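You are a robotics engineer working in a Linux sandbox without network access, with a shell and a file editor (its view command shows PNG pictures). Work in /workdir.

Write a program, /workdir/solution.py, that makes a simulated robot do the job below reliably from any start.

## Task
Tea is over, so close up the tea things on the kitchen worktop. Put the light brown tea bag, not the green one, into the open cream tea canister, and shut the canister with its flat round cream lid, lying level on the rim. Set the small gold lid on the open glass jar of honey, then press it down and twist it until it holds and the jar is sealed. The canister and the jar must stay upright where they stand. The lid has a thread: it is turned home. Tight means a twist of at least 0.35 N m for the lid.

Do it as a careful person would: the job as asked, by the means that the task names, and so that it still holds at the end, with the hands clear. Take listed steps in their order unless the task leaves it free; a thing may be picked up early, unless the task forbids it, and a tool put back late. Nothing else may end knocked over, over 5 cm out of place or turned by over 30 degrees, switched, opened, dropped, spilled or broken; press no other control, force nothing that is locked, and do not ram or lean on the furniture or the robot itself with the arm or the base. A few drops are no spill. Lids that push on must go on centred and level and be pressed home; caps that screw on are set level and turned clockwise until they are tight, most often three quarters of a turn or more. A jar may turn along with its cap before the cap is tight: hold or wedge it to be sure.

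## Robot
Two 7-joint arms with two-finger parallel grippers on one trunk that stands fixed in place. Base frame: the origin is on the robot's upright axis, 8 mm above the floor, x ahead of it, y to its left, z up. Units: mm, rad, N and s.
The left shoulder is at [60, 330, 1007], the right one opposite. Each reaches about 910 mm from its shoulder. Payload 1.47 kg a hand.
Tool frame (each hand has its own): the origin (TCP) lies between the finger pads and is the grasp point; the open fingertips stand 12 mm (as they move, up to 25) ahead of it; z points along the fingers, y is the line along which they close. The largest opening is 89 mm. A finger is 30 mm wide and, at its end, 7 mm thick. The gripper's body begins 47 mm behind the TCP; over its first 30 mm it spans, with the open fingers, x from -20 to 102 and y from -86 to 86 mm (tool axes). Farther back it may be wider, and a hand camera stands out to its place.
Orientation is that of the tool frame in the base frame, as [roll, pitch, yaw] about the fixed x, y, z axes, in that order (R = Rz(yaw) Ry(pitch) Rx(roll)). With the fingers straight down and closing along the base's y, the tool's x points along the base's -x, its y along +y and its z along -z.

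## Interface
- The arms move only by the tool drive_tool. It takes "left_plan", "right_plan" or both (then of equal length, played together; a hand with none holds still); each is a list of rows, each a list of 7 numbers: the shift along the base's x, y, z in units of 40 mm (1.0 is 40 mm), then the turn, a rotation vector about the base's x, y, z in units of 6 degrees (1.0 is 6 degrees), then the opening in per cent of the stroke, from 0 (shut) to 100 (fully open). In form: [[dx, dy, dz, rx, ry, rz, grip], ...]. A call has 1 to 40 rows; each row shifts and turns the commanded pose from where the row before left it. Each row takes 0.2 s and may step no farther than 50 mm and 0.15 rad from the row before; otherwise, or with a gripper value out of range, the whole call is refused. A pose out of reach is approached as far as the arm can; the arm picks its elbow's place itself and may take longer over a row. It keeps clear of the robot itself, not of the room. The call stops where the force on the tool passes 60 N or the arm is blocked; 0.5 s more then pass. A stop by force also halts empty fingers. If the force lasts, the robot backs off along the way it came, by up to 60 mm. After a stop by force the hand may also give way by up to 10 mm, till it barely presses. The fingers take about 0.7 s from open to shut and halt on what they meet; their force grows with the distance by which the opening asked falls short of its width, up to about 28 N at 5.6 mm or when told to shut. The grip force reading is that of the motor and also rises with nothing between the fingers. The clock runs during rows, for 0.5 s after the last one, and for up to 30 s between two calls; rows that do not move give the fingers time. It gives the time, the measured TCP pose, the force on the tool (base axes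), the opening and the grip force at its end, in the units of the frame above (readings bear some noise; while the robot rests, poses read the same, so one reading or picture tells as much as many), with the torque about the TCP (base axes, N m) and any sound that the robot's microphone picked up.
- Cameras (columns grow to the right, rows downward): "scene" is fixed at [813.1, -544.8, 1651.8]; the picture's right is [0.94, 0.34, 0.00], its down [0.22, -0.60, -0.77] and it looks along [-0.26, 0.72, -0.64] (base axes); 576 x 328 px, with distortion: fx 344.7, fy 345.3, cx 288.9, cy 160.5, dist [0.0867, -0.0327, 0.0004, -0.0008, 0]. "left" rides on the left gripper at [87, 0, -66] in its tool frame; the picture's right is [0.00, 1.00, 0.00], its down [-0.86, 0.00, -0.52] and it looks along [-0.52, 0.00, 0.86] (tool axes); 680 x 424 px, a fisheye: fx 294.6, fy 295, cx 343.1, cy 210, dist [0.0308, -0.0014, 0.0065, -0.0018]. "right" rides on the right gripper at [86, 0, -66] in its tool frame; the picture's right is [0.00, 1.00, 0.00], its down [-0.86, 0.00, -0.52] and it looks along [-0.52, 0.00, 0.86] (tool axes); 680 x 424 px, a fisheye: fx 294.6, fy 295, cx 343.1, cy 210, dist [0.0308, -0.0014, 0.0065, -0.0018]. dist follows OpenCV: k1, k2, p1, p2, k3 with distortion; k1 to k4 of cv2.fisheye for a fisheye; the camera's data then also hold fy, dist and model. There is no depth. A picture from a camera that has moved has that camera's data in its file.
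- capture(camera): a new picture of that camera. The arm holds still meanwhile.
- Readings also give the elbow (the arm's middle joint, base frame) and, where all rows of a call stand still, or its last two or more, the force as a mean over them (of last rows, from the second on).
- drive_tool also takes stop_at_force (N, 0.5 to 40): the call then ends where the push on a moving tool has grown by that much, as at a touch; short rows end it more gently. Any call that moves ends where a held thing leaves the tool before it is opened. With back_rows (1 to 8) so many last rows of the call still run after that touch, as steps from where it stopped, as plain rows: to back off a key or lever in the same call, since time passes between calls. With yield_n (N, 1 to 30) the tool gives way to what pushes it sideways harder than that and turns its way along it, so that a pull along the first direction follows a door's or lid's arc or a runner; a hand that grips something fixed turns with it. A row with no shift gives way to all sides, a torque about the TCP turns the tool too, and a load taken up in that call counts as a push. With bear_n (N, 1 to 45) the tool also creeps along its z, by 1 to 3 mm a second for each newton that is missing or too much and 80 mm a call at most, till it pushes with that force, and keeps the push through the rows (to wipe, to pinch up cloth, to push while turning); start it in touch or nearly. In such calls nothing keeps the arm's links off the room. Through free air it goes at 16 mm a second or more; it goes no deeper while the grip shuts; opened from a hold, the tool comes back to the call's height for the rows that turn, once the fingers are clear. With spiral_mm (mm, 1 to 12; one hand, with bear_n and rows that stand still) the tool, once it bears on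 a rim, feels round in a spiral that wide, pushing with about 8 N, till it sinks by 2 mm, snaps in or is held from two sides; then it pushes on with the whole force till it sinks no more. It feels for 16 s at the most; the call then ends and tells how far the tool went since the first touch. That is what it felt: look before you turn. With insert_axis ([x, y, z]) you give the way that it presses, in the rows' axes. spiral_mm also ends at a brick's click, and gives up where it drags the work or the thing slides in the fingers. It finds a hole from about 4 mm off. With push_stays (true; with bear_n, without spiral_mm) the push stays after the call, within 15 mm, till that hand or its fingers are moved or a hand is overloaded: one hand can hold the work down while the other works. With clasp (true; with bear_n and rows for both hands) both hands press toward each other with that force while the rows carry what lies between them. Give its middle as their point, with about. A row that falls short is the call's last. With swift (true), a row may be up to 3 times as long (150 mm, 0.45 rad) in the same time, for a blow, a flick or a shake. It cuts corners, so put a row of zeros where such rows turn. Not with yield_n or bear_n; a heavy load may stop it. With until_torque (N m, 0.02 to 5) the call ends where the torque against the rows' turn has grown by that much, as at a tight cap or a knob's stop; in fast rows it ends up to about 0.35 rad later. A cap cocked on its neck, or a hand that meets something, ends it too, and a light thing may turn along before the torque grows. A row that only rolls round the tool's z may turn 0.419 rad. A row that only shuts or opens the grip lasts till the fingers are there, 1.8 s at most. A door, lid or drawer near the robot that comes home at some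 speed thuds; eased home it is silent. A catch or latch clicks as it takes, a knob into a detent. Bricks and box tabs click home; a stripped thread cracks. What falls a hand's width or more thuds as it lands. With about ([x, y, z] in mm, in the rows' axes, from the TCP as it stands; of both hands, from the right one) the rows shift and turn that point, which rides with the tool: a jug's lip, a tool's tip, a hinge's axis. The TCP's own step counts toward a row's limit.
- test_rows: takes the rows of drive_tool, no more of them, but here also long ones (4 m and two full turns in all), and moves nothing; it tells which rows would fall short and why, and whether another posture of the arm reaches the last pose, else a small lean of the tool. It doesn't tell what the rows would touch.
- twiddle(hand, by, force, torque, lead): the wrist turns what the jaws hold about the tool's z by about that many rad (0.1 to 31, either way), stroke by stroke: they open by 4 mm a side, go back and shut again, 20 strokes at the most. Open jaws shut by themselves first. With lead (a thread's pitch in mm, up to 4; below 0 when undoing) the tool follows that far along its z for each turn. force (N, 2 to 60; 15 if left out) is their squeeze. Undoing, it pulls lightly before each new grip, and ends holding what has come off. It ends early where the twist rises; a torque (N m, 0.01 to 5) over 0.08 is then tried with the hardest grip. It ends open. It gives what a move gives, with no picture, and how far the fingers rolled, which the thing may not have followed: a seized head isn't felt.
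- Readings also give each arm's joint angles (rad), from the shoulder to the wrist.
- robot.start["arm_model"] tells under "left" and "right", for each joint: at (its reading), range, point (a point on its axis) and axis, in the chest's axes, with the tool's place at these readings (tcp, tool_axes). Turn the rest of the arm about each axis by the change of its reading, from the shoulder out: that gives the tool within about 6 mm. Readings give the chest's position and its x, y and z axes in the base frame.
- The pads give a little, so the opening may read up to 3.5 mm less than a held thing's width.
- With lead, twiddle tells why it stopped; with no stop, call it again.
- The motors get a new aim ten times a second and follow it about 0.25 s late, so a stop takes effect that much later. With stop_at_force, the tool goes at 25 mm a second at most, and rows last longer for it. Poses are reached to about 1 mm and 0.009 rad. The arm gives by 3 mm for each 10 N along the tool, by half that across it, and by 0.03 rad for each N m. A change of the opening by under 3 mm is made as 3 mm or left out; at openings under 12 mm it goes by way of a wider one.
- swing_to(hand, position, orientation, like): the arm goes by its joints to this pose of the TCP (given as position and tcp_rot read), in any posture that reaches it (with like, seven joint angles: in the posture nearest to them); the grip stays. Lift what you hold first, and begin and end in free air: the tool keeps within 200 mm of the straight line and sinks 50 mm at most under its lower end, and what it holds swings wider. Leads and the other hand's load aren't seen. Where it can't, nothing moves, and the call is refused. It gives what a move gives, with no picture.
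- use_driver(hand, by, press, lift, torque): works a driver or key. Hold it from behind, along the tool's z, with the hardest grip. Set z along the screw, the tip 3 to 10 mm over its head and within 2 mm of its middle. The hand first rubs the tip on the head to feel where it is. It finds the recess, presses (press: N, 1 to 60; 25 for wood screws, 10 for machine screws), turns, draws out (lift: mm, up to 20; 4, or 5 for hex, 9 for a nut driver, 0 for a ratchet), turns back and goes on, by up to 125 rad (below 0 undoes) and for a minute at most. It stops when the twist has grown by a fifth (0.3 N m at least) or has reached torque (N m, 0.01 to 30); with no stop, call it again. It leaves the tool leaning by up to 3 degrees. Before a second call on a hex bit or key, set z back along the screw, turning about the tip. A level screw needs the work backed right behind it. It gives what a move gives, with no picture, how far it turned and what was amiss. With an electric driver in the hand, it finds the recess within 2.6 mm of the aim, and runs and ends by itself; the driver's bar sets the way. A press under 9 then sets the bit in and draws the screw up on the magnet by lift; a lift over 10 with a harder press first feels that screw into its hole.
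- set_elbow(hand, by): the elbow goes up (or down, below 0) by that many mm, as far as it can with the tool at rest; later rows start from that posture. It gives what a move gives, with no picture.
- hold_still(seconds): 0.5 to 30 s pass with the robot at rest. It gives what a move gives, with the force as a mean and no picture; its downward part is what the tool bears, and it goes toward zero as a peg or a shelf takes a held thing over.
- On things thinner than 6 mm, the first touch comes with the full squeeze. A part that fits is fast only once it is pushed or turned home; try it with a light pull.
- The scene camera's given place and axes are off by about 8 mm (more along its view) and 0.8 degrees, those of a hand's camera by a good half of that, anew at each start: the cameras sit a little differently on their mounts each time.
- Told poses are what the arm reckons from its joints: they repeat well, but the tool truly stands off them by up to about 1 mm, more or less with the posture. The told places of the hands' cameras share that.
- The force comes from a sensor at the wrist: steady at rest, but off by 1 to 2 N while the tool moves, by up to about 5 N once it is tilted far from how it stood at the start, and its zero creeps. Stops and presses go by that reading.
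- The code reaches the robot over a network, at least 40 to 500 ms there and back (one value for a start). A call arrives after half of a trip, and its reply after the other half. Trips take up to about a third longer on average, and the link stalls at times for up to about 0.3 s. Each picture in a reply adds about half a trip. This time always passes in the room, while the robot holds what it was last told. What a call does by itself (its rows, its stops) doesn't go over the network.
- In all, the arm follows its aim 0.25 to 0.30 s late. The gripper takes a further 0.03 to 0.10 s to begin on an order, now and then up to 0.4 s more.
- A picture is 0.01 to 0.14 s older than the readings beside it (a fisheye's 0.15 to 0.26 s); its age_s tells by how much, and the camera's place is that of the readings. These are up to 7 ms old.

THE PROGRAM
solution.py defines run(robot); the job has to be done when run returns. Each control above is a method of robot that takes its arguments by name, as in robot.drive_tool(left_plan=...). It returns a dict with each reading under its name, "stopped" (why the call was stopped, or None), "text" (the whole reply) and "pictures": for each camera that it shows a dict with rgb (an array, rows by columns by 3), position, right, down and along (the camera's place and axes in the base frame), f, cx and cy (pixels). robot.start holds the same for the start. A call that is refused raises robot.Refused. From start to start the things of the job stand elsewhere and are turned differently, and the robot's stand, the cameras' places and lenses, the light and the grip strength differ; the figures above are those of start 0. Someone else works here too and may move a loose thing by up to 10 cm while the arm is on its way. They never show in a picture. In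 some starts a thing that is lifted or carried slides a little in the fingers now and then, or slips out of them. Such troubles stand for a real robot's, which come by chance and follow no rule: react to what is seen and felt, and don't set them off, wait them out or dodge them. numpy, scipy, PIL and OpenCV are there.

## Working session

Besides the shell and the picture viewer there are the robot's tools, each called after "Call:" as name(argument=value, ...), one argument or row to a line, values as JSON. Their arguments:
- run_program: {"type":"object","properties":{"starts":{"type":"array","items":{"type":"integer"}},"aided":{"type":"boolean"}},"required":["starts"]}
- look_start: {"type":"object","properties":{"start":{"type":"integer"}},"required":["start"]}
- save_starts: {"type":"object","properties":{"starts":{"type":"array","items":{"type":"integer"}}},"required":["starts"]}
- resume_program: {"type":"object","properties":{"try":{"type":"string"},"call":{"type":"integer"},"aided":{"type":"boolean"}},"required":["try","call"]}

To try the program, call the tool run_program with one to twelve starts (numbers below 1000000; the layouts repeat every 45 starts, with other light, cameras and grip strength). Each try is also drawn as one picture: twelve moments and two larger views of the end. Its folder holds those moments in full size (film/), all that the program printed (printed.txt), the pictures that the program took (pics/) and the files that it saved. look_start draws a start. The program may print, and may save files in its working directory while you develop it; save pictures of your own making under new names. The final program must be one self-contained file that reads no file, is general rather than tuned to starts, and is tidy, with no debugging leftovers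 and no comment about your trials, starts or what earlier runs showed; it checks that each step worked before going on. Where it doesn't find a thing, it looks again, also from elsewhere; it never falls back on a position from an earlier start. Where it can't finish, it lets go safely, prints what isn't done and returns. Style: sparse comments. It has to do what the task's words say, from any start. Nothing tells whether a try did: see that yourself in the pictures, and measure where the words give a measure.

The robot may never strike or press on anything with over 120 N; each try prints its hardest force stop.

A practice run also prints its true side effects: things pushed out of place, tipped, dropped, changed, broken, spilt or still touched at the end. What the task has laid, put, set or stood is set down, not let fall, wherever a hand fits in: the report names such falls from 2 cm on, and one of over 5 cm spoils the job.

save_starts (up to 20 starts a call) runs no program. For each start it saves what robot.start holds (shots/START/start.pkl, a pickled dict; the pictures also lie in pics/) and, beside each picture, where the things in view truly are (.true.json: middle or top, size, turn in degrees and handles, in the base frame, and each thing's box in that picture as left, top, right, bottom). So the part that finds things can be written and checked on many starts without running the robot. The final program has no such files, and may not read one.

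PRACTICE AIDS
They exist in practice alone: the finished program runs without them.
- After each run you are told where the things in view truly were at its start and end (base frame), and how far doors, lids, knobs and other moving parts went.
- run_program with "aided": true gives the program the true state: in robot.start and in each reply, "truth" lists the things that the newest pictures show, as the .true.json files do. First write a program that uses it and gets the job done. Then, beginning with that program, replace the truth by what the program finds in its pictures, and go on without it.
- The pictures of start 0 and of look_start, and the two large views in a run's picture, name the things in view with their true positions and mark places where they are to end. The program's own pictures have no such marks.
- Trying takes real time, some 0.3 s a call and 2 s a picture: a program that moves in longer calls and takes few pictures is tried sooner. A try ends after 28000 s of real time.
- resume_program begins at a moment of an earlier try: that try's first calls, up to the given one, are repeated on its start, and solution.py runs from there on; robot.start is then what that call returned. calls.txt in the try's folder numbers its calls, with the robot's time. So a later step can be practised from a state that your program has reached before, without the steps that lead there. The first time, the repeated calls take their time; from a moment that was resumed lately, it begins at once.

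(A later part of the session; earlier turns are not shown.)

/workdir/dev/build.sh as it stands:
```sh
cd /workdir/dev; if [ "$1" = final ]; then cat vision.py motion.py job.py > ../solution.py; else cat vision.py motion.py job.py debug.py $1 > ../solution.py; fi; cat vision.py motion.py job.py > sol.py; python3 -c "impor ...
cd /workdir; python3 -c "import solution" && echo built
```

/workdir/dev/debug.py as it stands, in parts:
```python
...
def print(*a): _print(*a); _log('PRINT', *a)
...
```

```bash
cd /workdir/dev; sed -i 's/3 \* \[(9, 0.22)\]/3 * [(7.5, 0.18)]/; s/\*\[56\] \* 12/*[55] * 12/; s/np.sqrt(25 \*\* 2 - offset/np.sqrt(26 ** 2 - offset/' job.py; diff job_v124.py job.py; sh build.sh final; cp ../solution.py final_v150.py; awk 'length>121' ../solution.py | wc -l; python3 -c "
for s in (231019,242358,253487,264613,275742,286868,297994,309121,320246,331373,342541,353692): print(s%45,end=' ')"
```

```text
38a39
>         self.slide_limits = cycle((4.5, 4.5, 15))  # a gold lid that has slid may also have tilted unseen
464a466
>         as_taken = self.held[0]
466c468
<         if abs(arm.opening - 57) > 4:
---
>         if abs(arm.opening - 57) > 4 or np.linalg.norm(self.held[0] - as_taken) > next(self.slide_limits):
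605,606c607,609
<         for offset in 9, 12.5, 11:  # a lid that still turns rolls the jar outward; too far out, the jar slips away
<             if self.twist < TIGHT and self.gold_lid_is_on():
---
>         # A lid that still turns rolls the jar outward, and too far out the jar slips away.
>         for offset, enough in 3 * [(7.5, 0.18)] + [(12.5, TIGHT), (11.5, TIGHT)]:
>             if self.twist < enough and self.gold_lid_is_on():
625,627c628,629
<         loading = [(push, 0.06 * push) for push in (8, 16, 26, 36, 46, 50, 50, 50, 50)]
<         easing = [(push, 0.046 * push) for push in (42, 34, 26, 18, 10)]
<         for push, wanted in loading + easing:  # with more couple the jar tips, with less the finger runs off the lid
---
>         lever = (beside_lid + np.sqrt(26 ** 2 - offset ** 2)) / 1000  # any longer and the jar tips
>         for push in 8, 16, 26, 36, 46, *[55] * 12, 47, 39, 31, 24, 17, 10:
632,633c634,635
<             arm.drive((strain * (0.4, 0.4, 0.6)).clip(-7, 7), np.clip(1.2 * (couple - wanted), -1, 1) * hinge, on_lid,
<                       step=2, rest=2)
---
>             arm.drive((strain * (0.4, 0.4, 0.6)).clip(-7, 7), np.clip(1.2 * (couple - lever * push), -1, 1) * hinge,
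>                       on_lid, step=2, rest=2)
637c639
<         return 0.88 * greatest * offset / drop  # friction along the jar takes a share of the couple
---
>         return 0.78 * greatest * offset / drop  # friction along the jar takes a share of the couple
built
0
34 33 2 13 27 38 4 16 26 38 1 37 
```

Call:
run_program(
  starts=[231019,242358,253487,264613,275742,286868,297994,309121,320246,331380,342541,353692],
)

```text
start 231019: the program ran to its end; ended at 520 s after 304 calls; force stops 0; side effects: none; picture: runs/150_start231019/film.png
truly, at the start (base frame, mm): breakfast tea bag middle [621.0, 138.0, 927.0], turned -35.0 degrees; tea canister middle [802.0, 174.0, 991.0], turned 6.0 degrees; tea canister lid middle [689.0, 292.0, 937.0], turned 6.0 degrees; clover honey jar middle [795.0, -145.0, 980.0], turned -30.0 degrees
truly, at the end (base frame, mm): tea canister middle [808.0, 171.0, 991.0], turned 6.0 degrees; tea canister lid middle [808.0, 171.0, 1064.0], turned -3.0 degrees; clover honey jar middle [789.0, -147.0, 980.0], turned -31.0 degrees; small glass board middle [725.0, 235.0, 921.0], turned 6.0 degrees; lid middle [789.0, -147.0, 1033.0], turned 109.0 degrees; large glass board middle [779.0, -252.0, 921.0], turned 6.0 degrees
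truly, parts that move: kettle lid turns from 0 (shut) to 82 (open) degrees: -0 at the start, -0 to -0 on the way, -0 at the end; cutlery unit right drawer slides from 0 (shut) to 417 (open) mm: 0 at the start, 0 to 0 on the way, 0 at the end
Done. The gold lid took a twist of 0.61 N m.

start 242358: the program ran to its end; ended at 601 s after 384 calls; force stops 0; side effects: none; picture: runs/150_start242358/film.png
truly, at the start (base frame, mm): breakfast tea bag middle [657.0, 200.0, 910.0], turned 5.0 degrees; tea canister middle [785.0, 231.0, 974.0], turned 5.0 degrees; tea canister lid middle [674.0, 352.0, 920.0], turned 5.0 degrees; clover honey jar middle [857.0, -121.0, 963.0], turned -94.0 degrees
truly, at the end (base frame, mm): tea canister middle [788.0, 231.0, 974.0], turned 5.0 degrees; tea canister lid middle [788.0, 231.0, 1047.0], turned -4.0 degrees; clover honey jar middle [855.0, -121.0, 963.0], turned -95.0 degrees; small glass board middle [709.0, 295.0, 904.0], turned 5.0 degrees; large glass board middle [751.0, -193.0, 904.0], turned 5.0 degrees; lid middle [855.0, -121.0, 1016.0], turned 99.0 degrees
truly, parts that move: kettle lid turns from 0 (shut) to 82 (open) degrees: -0 at the start, -0 to -0 on the way, -0 at the end; cutlery unit right drawer slides from 0 (shut) to 417 (open) mm: 0 at the start, 0 to 0 on the way, 0 at the end
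Done. The gold lid took a twist of 0.59 N m.

start 253487: the program ran to its end; ended at 541 s after 302 calls; force stops 0; side effects: none; picture: runs/150_start253487/film.png
truly, at the start (base frame, mm): breakfast tea bag middle [670.0, 242.0, 921.0], turned 3.0 degrees; tea canister middle [799.0, 268.0, 985.0], turned 3.0 degrees; tea canister lid middle [692.0, 393.0, 931.0], turned 3.0 degrees; clover honey jar middle [697.0, 23.0, 974.0], turned -70.0 degrees
truly, at the end (base frame, mm): tea canister middle [804.0, 267.0, 985.0], turned 3.0 degrees; tea canister lid middle [804.0, 267.0, 1058.0], turned -8.0 degrees; clover honey jar middle [694.0, 22.0, 974.0], turned -68.0 degrees; small glass board middle [725.0, 334.0, 915.0], turned 3.0 degrees; lid middle [694.0, 22.0, 1027.0], turned 114.0 degrees; large glass board middle [750.0, -155.0, 915.0], turned 3.0 degrees
truly, parts that move: kettle lid turns from 0 (shut) to 82 (open) degrees: -0 at the start, -0 to -0 on the way, -0 at the end; cutlery unit right drawer slides from 0 (shut) to 417 (open) mm: 0 at the start, 0 to 0 on the way, 0 at the end; cutlery unit left drawer slides from 0 (shut) to 417 (open) mm: 0 at the start, 0 to 0 on the way, 0 at the end
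Done. The gold lid took a twist of 0.78 N m.

start 264613: the program ran to its end; ended at 518 s after 291 calls; force stops 0; side effects: none; picture: runs/150_start264613/film.png
truly, at the start (base frame, mm): breakfast tea bag middle [684.0, 182.0, 913.0], turned -1.0 degrees; tea canister middle [815.0, 201.0, 977.0], turned -1.0 degrees; tea canister lid middle [716.0, 332.0, 922.0], turned -1.0 degrees; clover honey jar middle [713.0, -41.0, 966.0], turned -58.0 degrees
truly, at the end (base frame, mm): tea canister middle [823.0, 200.0, 977.0], turned -1.0 degrees; tea canister lid middle [823.0, 201.0, 1049.0], turned -11.0 degrees; clover honey jar middle [712.0, -41.0, 966.0], turned -58.0 degrees; small glass board middle [745.0, 271.0, 907.0], turned -1.0 degrees; large glass board middle [740.0, -219.0, 907.0], turned -1.0 degrees; lid middle [712.0, -41.0, 1018.0], turned 104.0 degrees
truly, parts that move: kettle lid turns from 0 (shut) to 82 (open) degrees: -0 at the start, -0 to -0 on the way, -0 at the end; cutlery unit right drawer slides from 0 (shut) to 417 (open) mm: 0 at the start, 0 to 0 on the way, 0 at the end; cutlery unit left drawer slides from 0 (shut) to 417 (open) mm: 0 at the start, 0 to 0 on the way, 0 at the end
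Done. The gold lid took a twist of 0.68 N m.

start 275742: the program ran to its end; ended at 522 s after 285 calls; force stops 0; side effects: none; picture: runs/150_start275742/film.png
truly, at the start (base frame, mm): breakfast tea bag middle [691.0, -9.0, 926.0], turned -5.0 degrees; tea canister middle [823.0, -1.0, 990.0], turned -5.0 degrees; tea canister lid middle [735.0, 138.0, 935.0], turned -5.0 degrees; clover honey jar middle [664.0, -289.0, 979.0], turned -1.0 degrees
truly, at the end (base frame, mm): breakfast tea bag middle [827.0, 3.0, 930.0], turned -21.0 degrees; tea canister middle [829.0, 2.0, 990.0], turned -5.0 degrees; tea canister lid middle [829.0, 2.0, 1062.0], turned -16.0 degrees; clover honey jar middle [661.0, -290.0, 979.0], turned -2.0 degrees; lid middle [661.0, -290.0, 1031.0], turned 97.0 degrees; large glass board middle [715.0, -412.0, 920.0], turned -5.0 degrees
truly, parts that move: kettle lid turns from 0 (shut) to 82 (open) degrees: -0 at the start, -0 to -0 on the way, -0 at the end; cutlery unit right drawer slides from 0 (shut) to 417 (open) mm: 0 at the start, 0 to 0 on the way, 0 at the end
Done. The gold lid took a twist of 0.72 N m.

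start 286868: the program ran to its end; ended at 670 s after 364 calls; force stops 0; side effects: none; picture: runs/150_start286868/film.png
truly, at the start (base frame, mm): breakfast tea bag middle [591.0, 180.0, 924.0], turned 4.0 degrees; tea canister middle [720.0, 209.0, 988.0], turned 4.0 degrees; tea canister lid middle [610.0, 332.0, 933.0], turned 4.0 degrees; clover honey jar middle [647.0, -111.0, 977.0], turned -96.0 degrees
truly, at the end (base frame, mm): tea canister middle [742.0, 208.0, 988.0], turned 6.0 degrees; tea canister lid middle [742.0, 208.0, 1060.0], turned 1.0 degrees; clover honey jar middle [645.0, -111.0, 977.0], turned -95.0 degrees; lid middle [645.0, -111.0, 1029.0], turned 106.0 degrees; small glass board middle [646.0, 274.0, 918.0], turned 4.0 degrees; large glass board middle [682.0, -215.0, 918.0], turned 4.0 degrees; kettle lid middle [892.0, 438.0, 1130.0], turned to -0.0 degrees (shut 0.0, open 82.0); brown mug middle [900.0, 155.0, 1189.0], turned -66.0 degrees
truly, parts that move: kettle lid turns from 0 (shut) to 82 (open) degrees: -0 at the start, -0 to -0 on the way, -0 at the end; cutlery unit right drawer slides from 0 (shut) to 417 (open) mm: 0 at the start, 0 to 0 on the way, 0 at the end
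Done. The gold lid took a twist of 0.61 N m.

start 297994: the program ran to its end; ended at 469 s after 275 calls; force stops 0; side effects: none; picture: runs/150_start297994/film.png
truly, at the start (base frame, mm): breakfast tea bag middle [638.0, 115.0, 909.0], turned -2.0 degrees; tea canister middle [768.0, 131.0, 973.0], turned -2.0 degrees; tea canister lid middle [673.0, 264.0, 919.0], turned -2.0 degrees; clover honey jar middle [735.0, -198.0, 962.0], turned -52.0 degrees
truly, at the end (base frame, mm): tea canister middle [772.0, 130.0, 973.0], turned -4.0 degrees; tea canister lid middle [773.0, 130.0, 1046.0], turned -12.0 degrees; clover honey jar middle [733.0, -197.0, 962.0], turned -54.0 degrees; lid middle [733.0, -197.0, 1015.0], turned 98.0 degrees; large glass board middle [684.0, -287.0, 903.0], turned -2.0 degrees; small glass board middle [701.0, 203.0, 903.0], turned -2.0 degrees
truly, parts that move: kettle lid turns from 0 (shut) to 82 (open) degrees: -0 at the start, -0 to -0 on the way, -0 at the end; cutlery unit right drawer slides from 0 (shut) to 417 (open) mm: 0 at the start, 0 to 0 on the way, 0 at the end
Done. The gold lid took a twist of 0.66 N m.

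start 309121: the program ran to its end; ended at 578 s after 281 calls; force stops 0; side effects: none; picture: runs/150_start309121/film.png
truly, at the start (base frame, mm): breakfast tea bag middle [599.0, 8.0, 919.0], turned -4.0 degrees; tea canister middle [730.0, 18.0, 983.0], turned -4.0 degrees; tea canister lid middle [640.0, 155.0, 929.0], turned -4.0 degrees; clover honey jar middle [612.0, -221.0, 972.0], turned -108.0 degrees
truly, at the end (base frame, mm): tea canister middle [736.0, 17.0, 983.0], turned -5.0 degrees; tea canister lid middle [737.0, 16.0, 1056.0], turned -14.0 degrees; clover honey jar middle [612.0, -221.0, 972.0], turned -110.0 degrees; lid middle [612.0, -221.0, 1025.0], turned 100.0 degrees; large glass board middle [627.0, -396.0, 913.0], turned -4.0 degrees; small glass board middle [665.0, 93.0, 913.0], turned -4.0 degrees; kettle lid middle [935.0, 218.0, 1126.0], turned to -0.0 degrees (shut 0.0, open 82.0)
truly, parts that move: kettle lid turns from 0 (shut) to 82 (open) degrees: -0 at the start, -0 to -0 on the way, -0 at the end; cutlery unit right drawer slides from 0 (shut) to 417 (open) mm: 0 at the start, 0 to 0 on the way, 0 at the end
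Done. The gold lid took a twist of 0.84 N m.

start 320246: the program ran to its end; ended at 543 s after 274 calls; force stops 0; side effects: none; picture: runs/150_start320246/film.png
truly, at the start (base frame, mm): breakfast tea bag middle [568.0, 139.0, 924.0], turned -122.0 degrees; tea canister middle [743.0, 89.0, 988.0], turned -6.0 degrees; tea canister lid middle [658.0, 229.0, 933.0], turned -6.0 degrees; clover honey jar middle [557.0, -242.0, 977.0], turned -43.0 degrees; small glass board middle [681.0, 166.0, 918.0], turned -6.0 degrees; lid middle [616.0, -340.0, 928.0], turned -6.0 degrees
truly, at the end (base frame, mm): tea canister middle [748.0, 91.0, 988.0], turned -6.0 degrees; tea canister lid middle [748.0, 91.0, 1060.0], turned -16.0 degrees; clover honey jar middle [555.0, -241.0, 977.0], turned -46.0 degrees; lid middle [555.0, -241.0, 1029.0], turned 42.0 degrees; large glass board middle [628.0, -321.0, 918.0], turned -6.0 degrees; small glass board middle [682.0, 166.0, 918.0], turned -6.0 degrees
truly, parts that move: kettle lid turns from 0 (shut) to 82 (open) degrees: -0 at the start, -0 to -0 on the way, -0 at the end; cutlery unit right drawer slides from 0 (shut) to 417 (open) mm: 0 at the start, 0 to 0 on the way, 0 at the end
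Done. The gold lid took a twist of 0.67 N m.

start 331380: the program ran to its end; ended at 725 s after 569 calls; force stops 0; side effects: none; picture: runs/150_start331380/film.png
truly, at the start (base frame, mm): breakfast tea bag middle [681.0, 265.0, 910.0], turned 7.0 degrees; tea canister middle [808.0, 300.0, 974.0], turned 7.0 degrees; tea canister lid middle [693.0, 418.0, 920.0], turned 7.0 degrees; clover honey jar middle [734.0, -45.0, 963.0], turned -123.0 degrees
truly, at the end (base frame, mm): breakfast tea bag middle [808.0, 300.0, 914.0], turned -2.0 degrees; tea canister middle [808.0, 300.0, 974.0], turned 7.0 degrees; tea canister lid middle [693.0, 418.0, 920.0], turned 7.0 degrees; clover honey jar middle [734.0, -45.0, 963.0], turned -123.0 degrees; small glass board middle [730.0, 362.0, 904.0], turned 7.0 degrees; lid middle [781.0, -146.0, 914.0], turned 7.0 degrees
truly, parts that move: kettle lid turns from 0 (shut) to 82 (open) degrees: -0 at the start, -0 to -0 on the way, -0 at the end; cutlery unit right drawer slides from 0 (shut) to 417 (open) mm: 0 at the start, 0 to 0 on the way, 0 at the end
Trouble: cannot find the canister
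Trouble: cannot find the canister
Trouble: cannot find the canister
Trouble: cannot find the tea bag
Trouble: cannot find the canister
Trouble: cannot find the canister
Trouble: cannot find the tea bag
Trouble: cannot find the canister
Trouble: cannot find the canister
Trouble: cannot find the tea bag
Trouble: cannot find the canister
Trouble: cannot find the canister
Trouble: cannot find the tea bag
Trouble: cannot find the canister
Trouble: cannot find the canister
Not done: put the tea bag into the canister; lay the cream lid on the canister; press the cream lid home; set the gold lid on the honey jar; screw the gold lid tight

start 342541: the program ran to its end; ended at 572 s after 340 calls; force stops 0; side effects: none; picture: runs/150_start342541/film.png
truly, at the start (base frame, mm): breakfast tea bag middle [615.0, -384.0, 914.0], turned -50.0 degrees; tea canister middle [715.0, -470.0, 978.0], turned -50.0 degrees; tea canister lid middle [750.0, -310.0, 924.0], turned -50.0 degrees; clover honey jar middle [504.0, -610.0, 967.0], turned 160.0 degrees
truly, at the end (base frame, mm): breakfast tea bag middle [722.0, -471.0, 918.0], turned -13.0 degrees; tea canister middle [722.0, -470.0, 978.0], turned -50.0 degrees; tea canister lid middle [722.0, -470.0, 1051.0], turned -63.0 degrees; clover honey jar middle [497.0, -604.0, 967.0], turned 150.0 degrees; lid middle [497.0, -604.0, 1020.0], turned 47.0 degrees; small glass board middle [724.0, -372.0, 908.0], turned -50.0 degrees; brown mug middle [776.0, -649.0, 1180.0], turned -120.0 degrees
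truly, parts that move: front right ring knob turns from 0 (shut) to 165 (open) degrees: 0 at the start, 0 to 0 on the way, 0 at the end; back right ring knob turns from 0 (shut) to 165 (open) degrees: 0 at the start, 0 to 0 on the way, 0 at the end; top oven dial turns from 0 (shut) to 200 (open) degrees: 0 at the start, 0 to 0 on the way, 0 at the end; kettle lid turns from 0 (shut) to 82 (open) degrees: -0 at the start, -0 to -0 on the way, -0 at the end; cutlery unit right drawer slides from 0 (shut) to 417 (open) mm: 0 at the start, 0 to 0 on the way, 0 at the end; cutlery unit left drawer slides from 0 (shut) to 417 (open) mm: 0 at the start, 0 to 0 on the way, 0 at the end
Done. The gold lid took a twist of 0.40 N m.

start 353692: the program ran to its end; ended at 617 s after 336 calls; force stops 0; side effects: none; picture: runs/150_start353692/film.png
truly, at the start (base frame, mm): breakfast tea bag middle [577.0, -369.0, 919.0], turned -47.0 degrees; tea canister middle [681.0, -450.0, 983.0], turned -47.0 degrees; tea canister lid middle [708.0, -288.0, 928.0], turned -47.0 degrees; clover honey jar middle [496.0, -667.0, 972.0], turned -79.0 degrees; lid middle [304.0, -691.0, 923.0], turned -47.0 degrees; large glass board middle [325.0, -685.0, 913.0], turned -47.0 degrees
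truly, at the end (base frame, mm): breakfast tea bag middle [684.0, -452.0, 923.0], turned -11.0 degrees; tea canister middle [686.0, -451.0, 983.0], turned -47.0 degrees; tea canister lid middle [687.0, -451.0, 1055.0], turned -60.0 degrees; clover honey jar middle [496.0, -665.0, 972.0], turned -95.0 degrees; small glass board middle [684.0, -351.0, 913.0], turned -47.0 degrees; lid middle [496.0, -665.0, 1024.0], turned 48.0 degrees; brown mug middle [751.0, -626.0, 1185.0], turned -117.0 degrees; white mug middle [771.0, -605.0, 995.0], turned -142.0 degrees
truly, parts that move: front right ring knob turns from 0 (shut) to 165 (open) degrees: 0 at the start, 0 to 0 on the way, 0 at the end; top oven dial turns from 0 (shut) to 200 (open) degrees: 0 at the start, 0 to 0 on the way, 0 at the end; kettle lid turns from 0 (shut) to 82 (open) degrees: -0 at the start, -0 to -0 on the way, -0 at the end; cutlery unit right drawer slides from 0 (shut) to 417 (open) mm: 0 at the start, 0 to 0 on the way, 0 at the end
Done. The gold lid took a twist of 0.40 N m.
```

```bash
cd /workdir; ls; ls dev; cat dev/fin.py; cat dev/mm.py; ls -d */150* 2>/dev/null | head
```

```text
dev
pics
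runs
shots
solution.py
start0
bagan.py
bagan2.py
bagfar.pkl
bagfar.py
bagset.pkl
bagset.py
build.sh
c2.py
callno.py
cam.py
capcol.py
capset.pkl
capset.py
capt.py
capt2.py
cases4.py
chk.py
common.py
crops.py
data.py
debug.py
easestat.py
exp_jar2.py
fin.py
final_v103.py
final_v105.py
final_v124.py
final_v150.py
final_v88.py
final_v96.py
flips.py
gauge.py
gen4.py
job.py
job_old.py
job_v113.py
job_v124.py
job_v24.py
job_v28.py
job_v40.py
job_v55.py
job_v72.py
job_v86.py
job_v88.py
l.sh
lg.py
lib0.py
lidset.pkl
lidset.py
lst.py
m2118.png
m3377.png
mm.py
mont.py
motion.py
motion_v28.py
mounts.pkl
mounts2.pkl
mounts_true.pkl
o.png
o1.png
off.py
reach.py
relstat.py
s.sh
show.sh
sol.py
st.py
summ.py
t.py
t46.py
t532.py
t_408.py
t_415.py
t_442.py
t_cap.py
t_detect.py
t_finger.py
t_held.py
t_op.py
t_pinch.py
t_plan.py
t_top.py
t_top2.py
t_top3.py
t_top4.py
t_x11.py
tiltstat.py
v0.py
vision.py
vision_old.py
vision_v88.py
w2.py
wob.py
x1.py
x10.py
x11.py
x12.py
x13.py
x14.py
x15.py
x16.py
x17.py
x18.py
x19.py
x2.py
x3.py
x4.py
x4b.py
x5.py
x6.py
x7.py
x8.py
x9.py
import json,pickle,glob,sys
from PIL import Image
from sol import *
np.set_printoptions(precision=1,suppress=True,linewidth=200)
A=lambda c: np.array([c[n] for n in ('right','down','along')],float).T
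class Try:
    def __init__(s,run):
        s.st=pickle.load(open('/workdir/shots/%s/start.pkl'%run.split('start')[1],'rb'))
        fs=[f for f in sorted(glob.glob(f'/workdir/runs/{run}/pics/*.png')) if '/000_' not in f]
        s.f=dict(zip([int(l.split()[0]) for l in open(f'/workdir/runs/{run}/calls.txt') if 'capture' in l],fs))
        k=list(s.f); s.mount={side:calibrate([s.shot(c,o) for c,o in zip(ks,(88.7,88.7,40))]) for side,ks in (('left',k[:3]),('right',k[3:6]))}
    def shot(s,call,opening):
        f=s.f[call]; side=f.split('_')[-1][:-4]; c0=s.st['pictures'][side]; R=Rotation.from_euler('xyz',s.st[side+'_tcp_rot']).as_matrix()
        c=json.load(open(f[:-3]+'json')); c['rgb']=np.array(Image.open(f).convert('RGB'))
        tool=A(c)@A(c0).T@R; tool=Rotation.from_matrix(tool).as_matrix()
        return c,np.array(c['position'])+tool@R.T@(np.array(s.st[side+'_position'])-c0['position']),tool,opening
    def view(s,call,opening=88.7): return View(*s.shot(call,opening),s.mount[s.f[call].split('_')[-1][:-4]])
def crop(v,poses,name=CAP):
    c=v.project(poses[0][0]+poses[0][1][:,2]*10); x0,y0=np.int32(c)-(105,105); y0=min(y0,424-210); Z=2
    im=cv2.resize(v.lens['rgb'][y0:y0+210,x0:x0+210,::-1],None,fx=Z,fy=Z)
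    for (f,a),col in zip(poses,((0,255,0),(255,0,0),(0,0,255))):
        for p in v.project(edges(name,f,a,v)[0]): cv2.circle(im,tuple(np.int32((p-(x0,y0)+.5)*Z).tolist()),1,col,-1)
    return im
class Fake: pass
def hold(v,held,name=CAP):
    j=Job.__new__(Job); j.held=held; a=Fake(); a.tcp,a.tool,a.opening=v.tcp,v.tool,v.opening; j.check_hold(a,name,v); return j.held
if __name__=='__main__':
  ims=[]
  for run,pk,calls in (('096_start1503',194,(203,207)),('096_start3422',128,(137,141))):
    t=Try(run); tool=t.view(pk).tool; held=(np.array([-14.5,0,22]),tool.T@facing(tool)); h0=held
    for c in calls:
        v=t.view(c,57); held=hold(v,held); print(run,c,held[0])
        ims.append(crop(v,[(v.tcp+v.tool@h[0],v.tool@h[1]) for h in (h0,held)]))
  cv2.imwrite('o.png',np.hstack(ims))
import sys,glob
from PIL import Image, ImageDraw
run=sys.argv[1]; fs=[f for f in sorted(glob.glob(f'/workdir/runs/{run}/pics/*.png')) if '/000_' not in f]
calls=[l.split() for l in open(f'/workdir/runs/{run}/calls.txt') if 'capture' in l]
if len(sys.argv)==2: print(' '.join(f"{c[0]}{f.split('_')[-1][0]}" for c,f in zip(calls,fs))); sys.exit()
S=[(c,f) for c,f in zip(calls,fs) if c[0] in sys.argv[2:]]
W,H=476,297; m=Image.new('RGB',(W*3,H*((len(S)+2)//3)))
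for i,(c,f) in enumerate(S):
    im=Image.open(f).convert('RGB').resize((W,H)); ImageDraw.Draw(im).text((5,5),c[0]+' '+f.split('/')[-1][:5],fill='red'); m.paste(im,(i%3*W,i//3*H))
m.save('/workdir/dev/o.png')
runs/150_start231019
runs/150_start242358
runs/150_start253487
runs/150_start264613
runs/150_start275742
runs/150_start286868
runs/150_start297994
runs/150_start309121
runs/150_start320246
runs/150_start331380
```

```bash
cd /workdir; cat dev/vision.py
```

```text
"""Closes up the tea things: tea bag into the canister, cream lid on, gold lid screwed onto the honey jar.

Lengths are in mm and angles in degrees. A thing's foot is the middle of its underside.
"""
from contextlib import suppress
from itertools import combinations, cycle, product

import cv2
import numpy as np
from scipy.spatial.distance import cdist
from scipy.spatial.transform import Rotation

UP = np.array([0.0, 0.0, 1.0])
FLAT = np.array([1.0, 1.0, 0.0])
ZERO = np.zeros(3)


class Trouble(Exception):
    """A step did not work."""


def unit(v):
    return v / np.linalg.norm(v, axis=-1, keepdims=True)


def apart(a, b):
    return np.linalg.norm((a - b) * FLAT, axis=-1)


def spin(degrees, axis=UP):
    return Rotation.from_rotvec(degrees * np.asarray(axis, float), degrees=True).as_matrix()


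def ahead(heading):
    return spin(heading)[:, 0]


def fingertip(opening):
    """How far the fingertips stand ahead of the TCP."""
    return np.sqrt(55 ** 2 - (opening / 2 - 9) ** 2) - 30.44


BAG, CANISTER, LID, JAR, CAP = "tea bag", "canister", "cream lid", "honey jar", "gold lid"
SIZE = {BAG: (32, 7), CANISTER: (50, 135), LID: (50, 26), JAR: (34, 113), CAP: (29, 15)}  # radius, height
RING = np.array([ahead(a) for a in range(0, 360, 5)])
SIDES = np.repeat(RING[::18], 15, axis=0)
SQUARE = 22.3 * SIDES + np.tile(np.linspace(-19, 19, 15), 4)[:, None] * np.cross(UP, SIDES)

# Outline, its outward normals, its height over the foot, and 1 if brighter inside, -1 if darker, 0 if either.
EDGES = {
    BAG: [(SQUARE, SIDES, 5, 0)],
    CANISTER: [(48.3 * RING, RING, 135, 1), (45.5 * RING, RING, 135, -1)],
    LID: [(49.5 * RING, RING, 21, 1)],
    JAR: [(29.2 * RING, RING, 96.5, 1), (24.7 * RING, RING, 96.5, -1)],
    CAP: [(28.6 * RING, RING, 15, 1)],
}
CORNERS = {LID: [(46, 26), (49.7, 22), (49.8, 11.3)], CAP: [(27, 15), (28.7, 13), (29, 0)]}  # radius, height
LEAST_SCORE = {BAG: 0.45, CANISTER: 0.36, LID: 0.55, JAR: 0.33, CAP: 0.55}
LEAST_SHARE = {BAG: 0.7, CANISTER: 0.36, LID: 0.55, JAR: 0.42, CAP: 0.62}
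SURE_BAG = 0.46  # wood grain and floor tiles also form squares, but of lower quality

# Silhouette edges of a finger, from the middle of its pad's front edge.
FINGER_EDGES = [
    ((16, 2.5, -1.4), (16, 5.9, -1.4)),
    ((16, 6.86, -2), (16, 6.86, -11)),
    ((-12, 0, -0.24), (11, 0, -0.24)),
    ((-14.5, 0, -28), (-14.5, 0, -2)),
    ((8.1, 13.75, -12), (8.1, 13.75, -29)),
]


# ---------------------------------------------------------------- seeing

class View:
    """A hand camera's picture. mount corrects the camera's told pose: a shift and a turn in its own axes."""

    def __init__(self, picture, tcp, tool, opening, mount=None):
        self.lens, self.tcp, self.tool, self.opening = picture, tcp, tool, opening
        self.rgb = cv2.GaussianBlur(np.float32(picture["rgb"]), (0, 0), 0.6)
        self.eye = np.array(picture["position"], float)
        self.axes = np.array([picture[k] for k in ("right", "down", "along")], float).T
        self.free = np.zeros(self.rgb.shape[:2], np.float32)
        cv2.circle(self.free[3:-50], (int(picture["cx"]), int(picture["cy"])), int(1.1 * picture["f"]), 1, -1)
        if mount is not None:
            self.eye, self.axes = self.eye + self.axes @ mount[:3], self.axes @ spin(1, mount[3:])
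            self.hide_fingers()
        room = np.log(self.rgb[::4, ::4][self.free[::4, ::4] > 0] + 30)
        warmth = room[:, 0] - room[:, 2]
        self.wood = np.median(room[warmth >= np.percentile(warmth, 80)], axis=0)

    def hide_fingers(self):
        plate = [(-1, 1), (8, 1), (15, -12), (15, -40), (-1, -40)]
        knuckle = [(5, -36), (45, -55), (45, -70), (-10, -70)]
        for side, part in product((1, -1), (plate, knuckle)):
            corners = [(x, side * (self.opening / 2 + y), fingertip(self.opening) + z)
                       for x in (-16, 16) for y, z in part]
            pixels = self.project(self.tcp + corners @ self.tool.T)
            cv2.fillConvexPoly(self.free, cv2.convexHull(np.int32(pixels)), 0)

    def project(self, points):
        q = (points - self.eye) @ self.axes
        r = np.hypot(q[..., 0], q[..., 1]) + 1e-9
        t = np.minimum(np.arctan2(r, q[..., 2]), 1.5)
        s = t * np.polyval([*self.lens["dist"][3::-1], 1], t * t) / r
        return q[..., :2] * s[..., None] * (self.lens["f"], self.lens["fy"]) + (self.lens["cx"], self.lens["cy"])

    def sample(self, pixels):
        """The colours at a 2D array of pixels, and which of them show the room."""
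        pixels = np.float32(pixels)
        return (cv2.remap(self.rgb, pixels, None, cv2.INTER_LINEAR),
                cv2.remap(self.free, pixels, None, cv2.INTER_NEAREST))

    def rectify(self, grid):
        rgb, free = self.sample(self.project(grid))
        return np.log(rgb + 30), free

    def tint(self, centre, reach):
        """A patch's log colour against the worktop's wood, its unevenness and the share of it in view."""
        image, free = self.rectify(plane(centre, reach, reach / 6))
        patch = image[free == free.max()]
        return np.median(patch, axis=0) - self.wood, patch[:, 1].std(), free.mean()


def plane(centre, reach, cell):
    steps = np.arange(-reach, reach + 0.1, cell)
    return centre + np.stack(np.meshgrid(steps, steps, 0), -1)[:, :, 0]


def fit(views, trace, start, spread, reaches=(5, 3, 2)):
    """Fits the numbers from which trace(numbers, view) gives edges (points, tangents, signs) to the pictures.

    Returns them with each picture's share of edge points that lie on an edge.
    """
    numbers = np.array(start, float)
    for reach in reaches:
        marks = [nearest_edges(view, *trace(numbers, view), reach) for view in views]

        def misses(x):
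            return np.array([((view.project(trace(x, view)[0]) - goals) * normals).sum(1)
                             for view, (goals, normals, _, _) in zip(views, marks)])

        strength, seen = (np.array([mark[i] for mark in marks]) for i in (2, 3))
        for _ in range(4):
            miss = misses(numbers)
            trust = strength / np.hypot(1, 4 * miss / reach)
            slopes = [((misses(numbers + d) - miss) * trust).ravel() / 1e-3 for d in 1e-3 * np.eye(len(numbers))]
            numbers -= np.linalg.lstsq(np.vstack([np.transpose(slopes), np.diag(1 / np.array(spread))]),
                                       np.r_[(miss * trust).ravel(), (numbers - start) / spread], rcond=None)[0]
    return numbers, (strength * (np.abs(misses(numbers)) < 1.3)).sum(1) / np.maximum(seen.sum(1), 24)


def nearest_edges(view, points, tangents, signs, reach):
    """For each edge point: the picture's edge across from it, the normal, that edge's strength, whether in view."""
    offsets = np.arange(-reach - 1, reach + 1.01, 0.1)
    pixels = view.project(points)
    normals = unit(view.project(points + 0.1 * tangents) - pixels + 1e-9)[:, ::-1] * (-1, 1)
    rgb, free = view.sample(pixels[:, None] + normals[:, None] * offsets[:, None])
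    drop = -np.gradient(cv2.GaussianBlur(rgb, (31, 1), 5), 0.1, axis=1)
    edge = np.where(signs[:, None], signs[:, None] * drop[..., 1], np.sqrt((drop ** 2).mean(2))).clip(0)
    edge *= (edge >= np.roll(edge, 1, 1)) & (edge > np.roll(edge, -1, 1)) & (np.abs(offsets) <= reach)
    best = (edge * np.exp(-(offsets / reach) ** 2)).argmax(1)
    seen = free.min(1)
    return pixels + normals * offsets[best, None], normals, seen * (edge[range(len(best)), best] / 4).clip(0, 1), seen


def calibrate(shots):
    """Finds how the camera sits on its mount from the outlines of the fingers."""
    views = [View(*shot) for shot in shots]
    tcp = np.mean([(v.tcp - v.eye) @ v.axes for v in views], axis=0)
    tool = np.mean([v.axes.T @ v.tool for v in views], axis=0)
    finger = np.vstack([np.linspace(a, b, 9) for a, b in FINGER_EDGES])
    along = np.repeat([unit(np.subtract(a, b)) for a, b in FINGER_EDGES], 9, axis=0)

    def trace(mount, view):
        points = finger + (0, view.opening / 2, fingertip(view.opening))
        points, tangents = np.vstack([points, points * (1, -1, 1)]), np.vstack([along, along * (-1, 1, -1)])
        to_room = spin(1, mount[3:]) @ view.axes.T
        return view.eye + (tcp + points @ tool.T - mount[:3]) @ to_room, tangents @ tool.T @ to_room, -np.ones(90)

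    shifts, contrast = np.array(list(product(range(-12, 13), range(-12, 13), range(-24, 25, 2))), float), 0
    for view in views:
        points, tangents, signs = trace(np.zeros(6), view)
        normals = nearest_edges(view, points, tangents, signs, 1)[1]
        pixels = view.project(points - (shifts @ view.axes.T)[:, None])
        outside, inside = (view.sample(pixels + d * normals)[0].sum(2) + 30 for d in (2, -2))
        contrast += np.log(outside / inside).clip(-0.7, 0.7).mean(1)
    mount, shares = fit(views, trace, [*shifts[contrast.argmax()], 0, 0, 0], [9, 9, 9, 0.7, 0.7, 0.7], (4, 2, 1.5))
    if shares.mean() < 0.5:
        raise Trouble("a hand camera does not show its fingers")
    return mount


def worktop_height(pairs):
    """The height of the plane on which pairs of pictures agree best."""
    def agreement(height):
        total = 0
        for pair in pairs:
            grid = plane(pair[0].eye * FLAT + (150, 0, height), 330, 3)
            (a, free_a), (b, free_b) = (view.rectify(grid) for view in pair)
            a, b = (np.tanh(30 * (cv2.GaussianBlur(i, (0, 0), 1) - cv2.GaussianBlur(i, (0, 0), 3))) for i in (a, b))
            total += ((a * b).sum(2) * free_a * free_b).sum()
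        return total

    rough = max(range(760, 1060, 8), key=agreement)
    return max(range(rough - 6, rough + 7, 2), key=agreement)


def edge_field(view, grid):
    """Edge directions on a plane, as complex numbers with and without the sense of the edge, and what is in view."""
    image, free = view.rectify(grid)
    image = cv2.GaussianBlur(image, (0, 0), 0.7)
    slope = (cv2.Sobel(image, -1, 1, 0) + 1j * cv2.Sobel(image, -1, 0, 1)) / 8
    signed, unsigned = slope[..., 1], (slope ** 2).mean(2)
    return free * signed / (np.abs(signed) + 0.015), free * unsigned / (np.abs(unsigned) + 0.015 ** 2), free


def along_outline(field, outline, weights):
    """For each cell, the weighted mean of a field over an outline (in cells) around it."""
    half = int(np.abs(outline).max()) + 2
    kernel = np.zeros((2 * half + 1,) * 2, np.complex64)
    np.add.at(kernel, tuple(np.rint(outline[:, 1::-1]).astype(int).T + half), weights / len(outline))
    return sum(cv2.filter2D(np.float32(part(field)), -1, part(kernel).copy(), borderType=cv2.BORDER_CONSTANT)
               for part in (np.real, np.imag))


def candidates(views, name, centre, reach, cell=2.0):
    """Yields the likeliest places (score, foot, yaw) of a thing that stands at the centre's height."""
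    grid = plane(centre, reach + SIZE[name][0], cell)
    yaws = np.arange(0, 90, 7.5) if name == BAG else [0]
    total, weight = np.zeros((2, len(yaws), *grid.shape[:2]))
    for view, (outline, normals, height, sign) in product(views, EDGES[name]):
        signed, unsigned, free = edge_field(view, grid + height * UP)
        steep = unit(view.eye - grid)[..., 2] ** 4
        for i, yaw in enumerate(yaws):
            cells, outward = outline @ spin(yaw).T / cell, normals @ spin(yaw).T @ (1, 1j, 0)
            score, seen = along_outline(unsigned, cells, outward ** 2), along_outline(free, cells, 1)
            if sign:
                score = (score + along_outline(signed, cells, -sign * outward)) / 2
            total[i] += steep * seen * score
            weight[i] += steep * seen * np.maximum(seen, 0.8) + 0.02 / len(views)
    scores = total / weight
    for _ in range(12):
        i, row, column = np.unravel_index(scores.argmax(), scores.shape)
        if scores[i, row, column] < LEAST_SCORE[name]:
            return
        yield scores[i, row, column], grid[row, column], yaws[i]
        scores[:, apart(grid, grid[row, column]) < 15] = -1


def lid_edges(name, foot, axes, eye):
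    """The outline of a lid's chamfered disc as seen from eye."""
    local, (radius, height) = (eye - foot) @ axes, CORNERS[name][1]
    corner = np.digitize(np.degrees(np.arctan2(RING @ local - radius, local[2] - height)), (-45, 0))
    radius, height = np.array(CORNERS[name])[corner].T
    return foot + (radius[:, None] * RING + height[:, None] * UP) @ axes.T, np.cross(UP, RING) @ axes.T


def edges(name, foot, axes, view):
    if name in CORNERS:  # the gold lid mirrors the hand, so it may be darker than what lies around it
        return *lid_edges(name, foot, axes, view.eye), np.full(len(RING), int(name == LID))
    parts = [(foot + (outline + height * UP) @ axes.T, np.cross(UP, normals) @ axes.T, np.full(len(outline), sign))
             for outline, normals, height, sign in EDGES[name]]
    return [np.concatenate(p) for p in zip(*parts)]


def close_edges(name, foot, axes, view):
    """From close by, the gold lid's top is clearer than its outline."""
    top = foot + (28 * RING + 15 * UP) @ axes.T, np.cross(UP, RING) @ axes.T, np.zeros(len(RING), int)
    outline = edges(name, foot, axes, view)
    return [np.concatenate(p) for p in zip(top, outline)] if name == CAP else outline


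def refine(views, name, foot, yaw, play=3.0):
    """Foot, yaw and edge shares of an upright thing; play is how freely its height may change."""
    x, shares = fit(views, lambda x, view: edges(name, x[:3], spin(x[3]), view),
                    [*foot, yaw], [10, 10, play, 10 if name == BAG else 0.01])
    return x[:3], x[3], shares


def colour_fits(view, name, foot):
    height, reach = {BAG: (6, 12), CANISTER: (134, 26), LID: (26, 26), JAR: (58, 15), CAP: (15, 15)}[name]
    (red, green, blue), uneven, seen = view.tint(foot + height * UP, reach)
    return seen > 0.7 and {BAG: green > 0.15 and blue - green > 0.15 and 0.008 < uneven < 0.06,
                           CANISTER: green > -0.45 and blue - green > 0,
                           LID: green > 0.25 and blue - green > 0.15 and uneven < 0.06,
                           JAR: green < 0.1 and red - green > -0.22,
                           CAP: green > 0.08 and uneven < 0.12}[name]


def sharpness(view, foot, yaw):
    """The step in colour across the faintest side of a square."""
    image, _ = view.rectify(foot + 5 * UP + np.array([SQUARE + out * SIDES for out in range(-3, 5)]) @ spin(yaw).T)
    steps = np.linalg.norm(image[2:] - image[:-2], axis=2).max(0)
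    return np.median(steps.reshape(4, -1), axis=1).min()


def detect(views, name, centre, reach):
    """All that has a thing's shape and colour near centre: (quality, foot, yaw), the best first."""
    found = []
    for score, foot, yaw in candidates(views, name, centre, reach):
        top = foot + SIZE[name][1] * UP
        steep = sorted(views, key=lambda view: -unit(view.eye - foot)[2] * view.tint(top, 20)[2])[:3]
        if any(colour_fits(view, name, foot) for view in steep[:2]):
            foot, yaw, shares = refine(steep, name, foot, yaw, 3 if len(steep) > 1 else 0.3)
            if shares.max() <= LEAST_SHARE[name]:
                continue
            if name != BAG:
                found.append((score * shares.max(), foot, yaw))
            elif score * shares[:2].mean() > SURE_BAG or sharpness(steep[shares.argmax()], foot, yaw) > 0.08:
                found.append((score * shares[:2].mean(), foot, yaw))
    return sorted(found, key=lambda item: -item[0])


def fit_tilted(views, name, foot, axes, about, spread):
    """Foot, axes and edge share of a thing that may have shifted and tilted (in its own axes) about a point."""
    def pose(x):
        turn = spin(1, axes[:, :2] @ x[3:])
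        return about + turn @ (foot - about) + axes @ x[:3], turn @ axes

    x, shares = fit(views, lambda x, view: close_edges(name, *pose(x), view), np.zeros(5), spread, (8, 5, 3, 2))
    return *pose(x), shares.mean()


def floor_hue(view, foot):
    """How red and dark the inside of the canister is, place by place."""
    grid = plane(foot + 6 * UP, 44, 1)
    hue = view.rectify(grid)[0] @ np.float32([1, -1.3, 0])
    return cv2.GaussianBlur(hue, (0, 0), 2.5)[apart(grid, foot) < 38.9]
```

Call:
save_starts(
  starts=[331380],
)

```text
shots/331380: start.pkl, pics/000_scene.true.json, pics/000_right.true.json, pics/000_left.true.json
```

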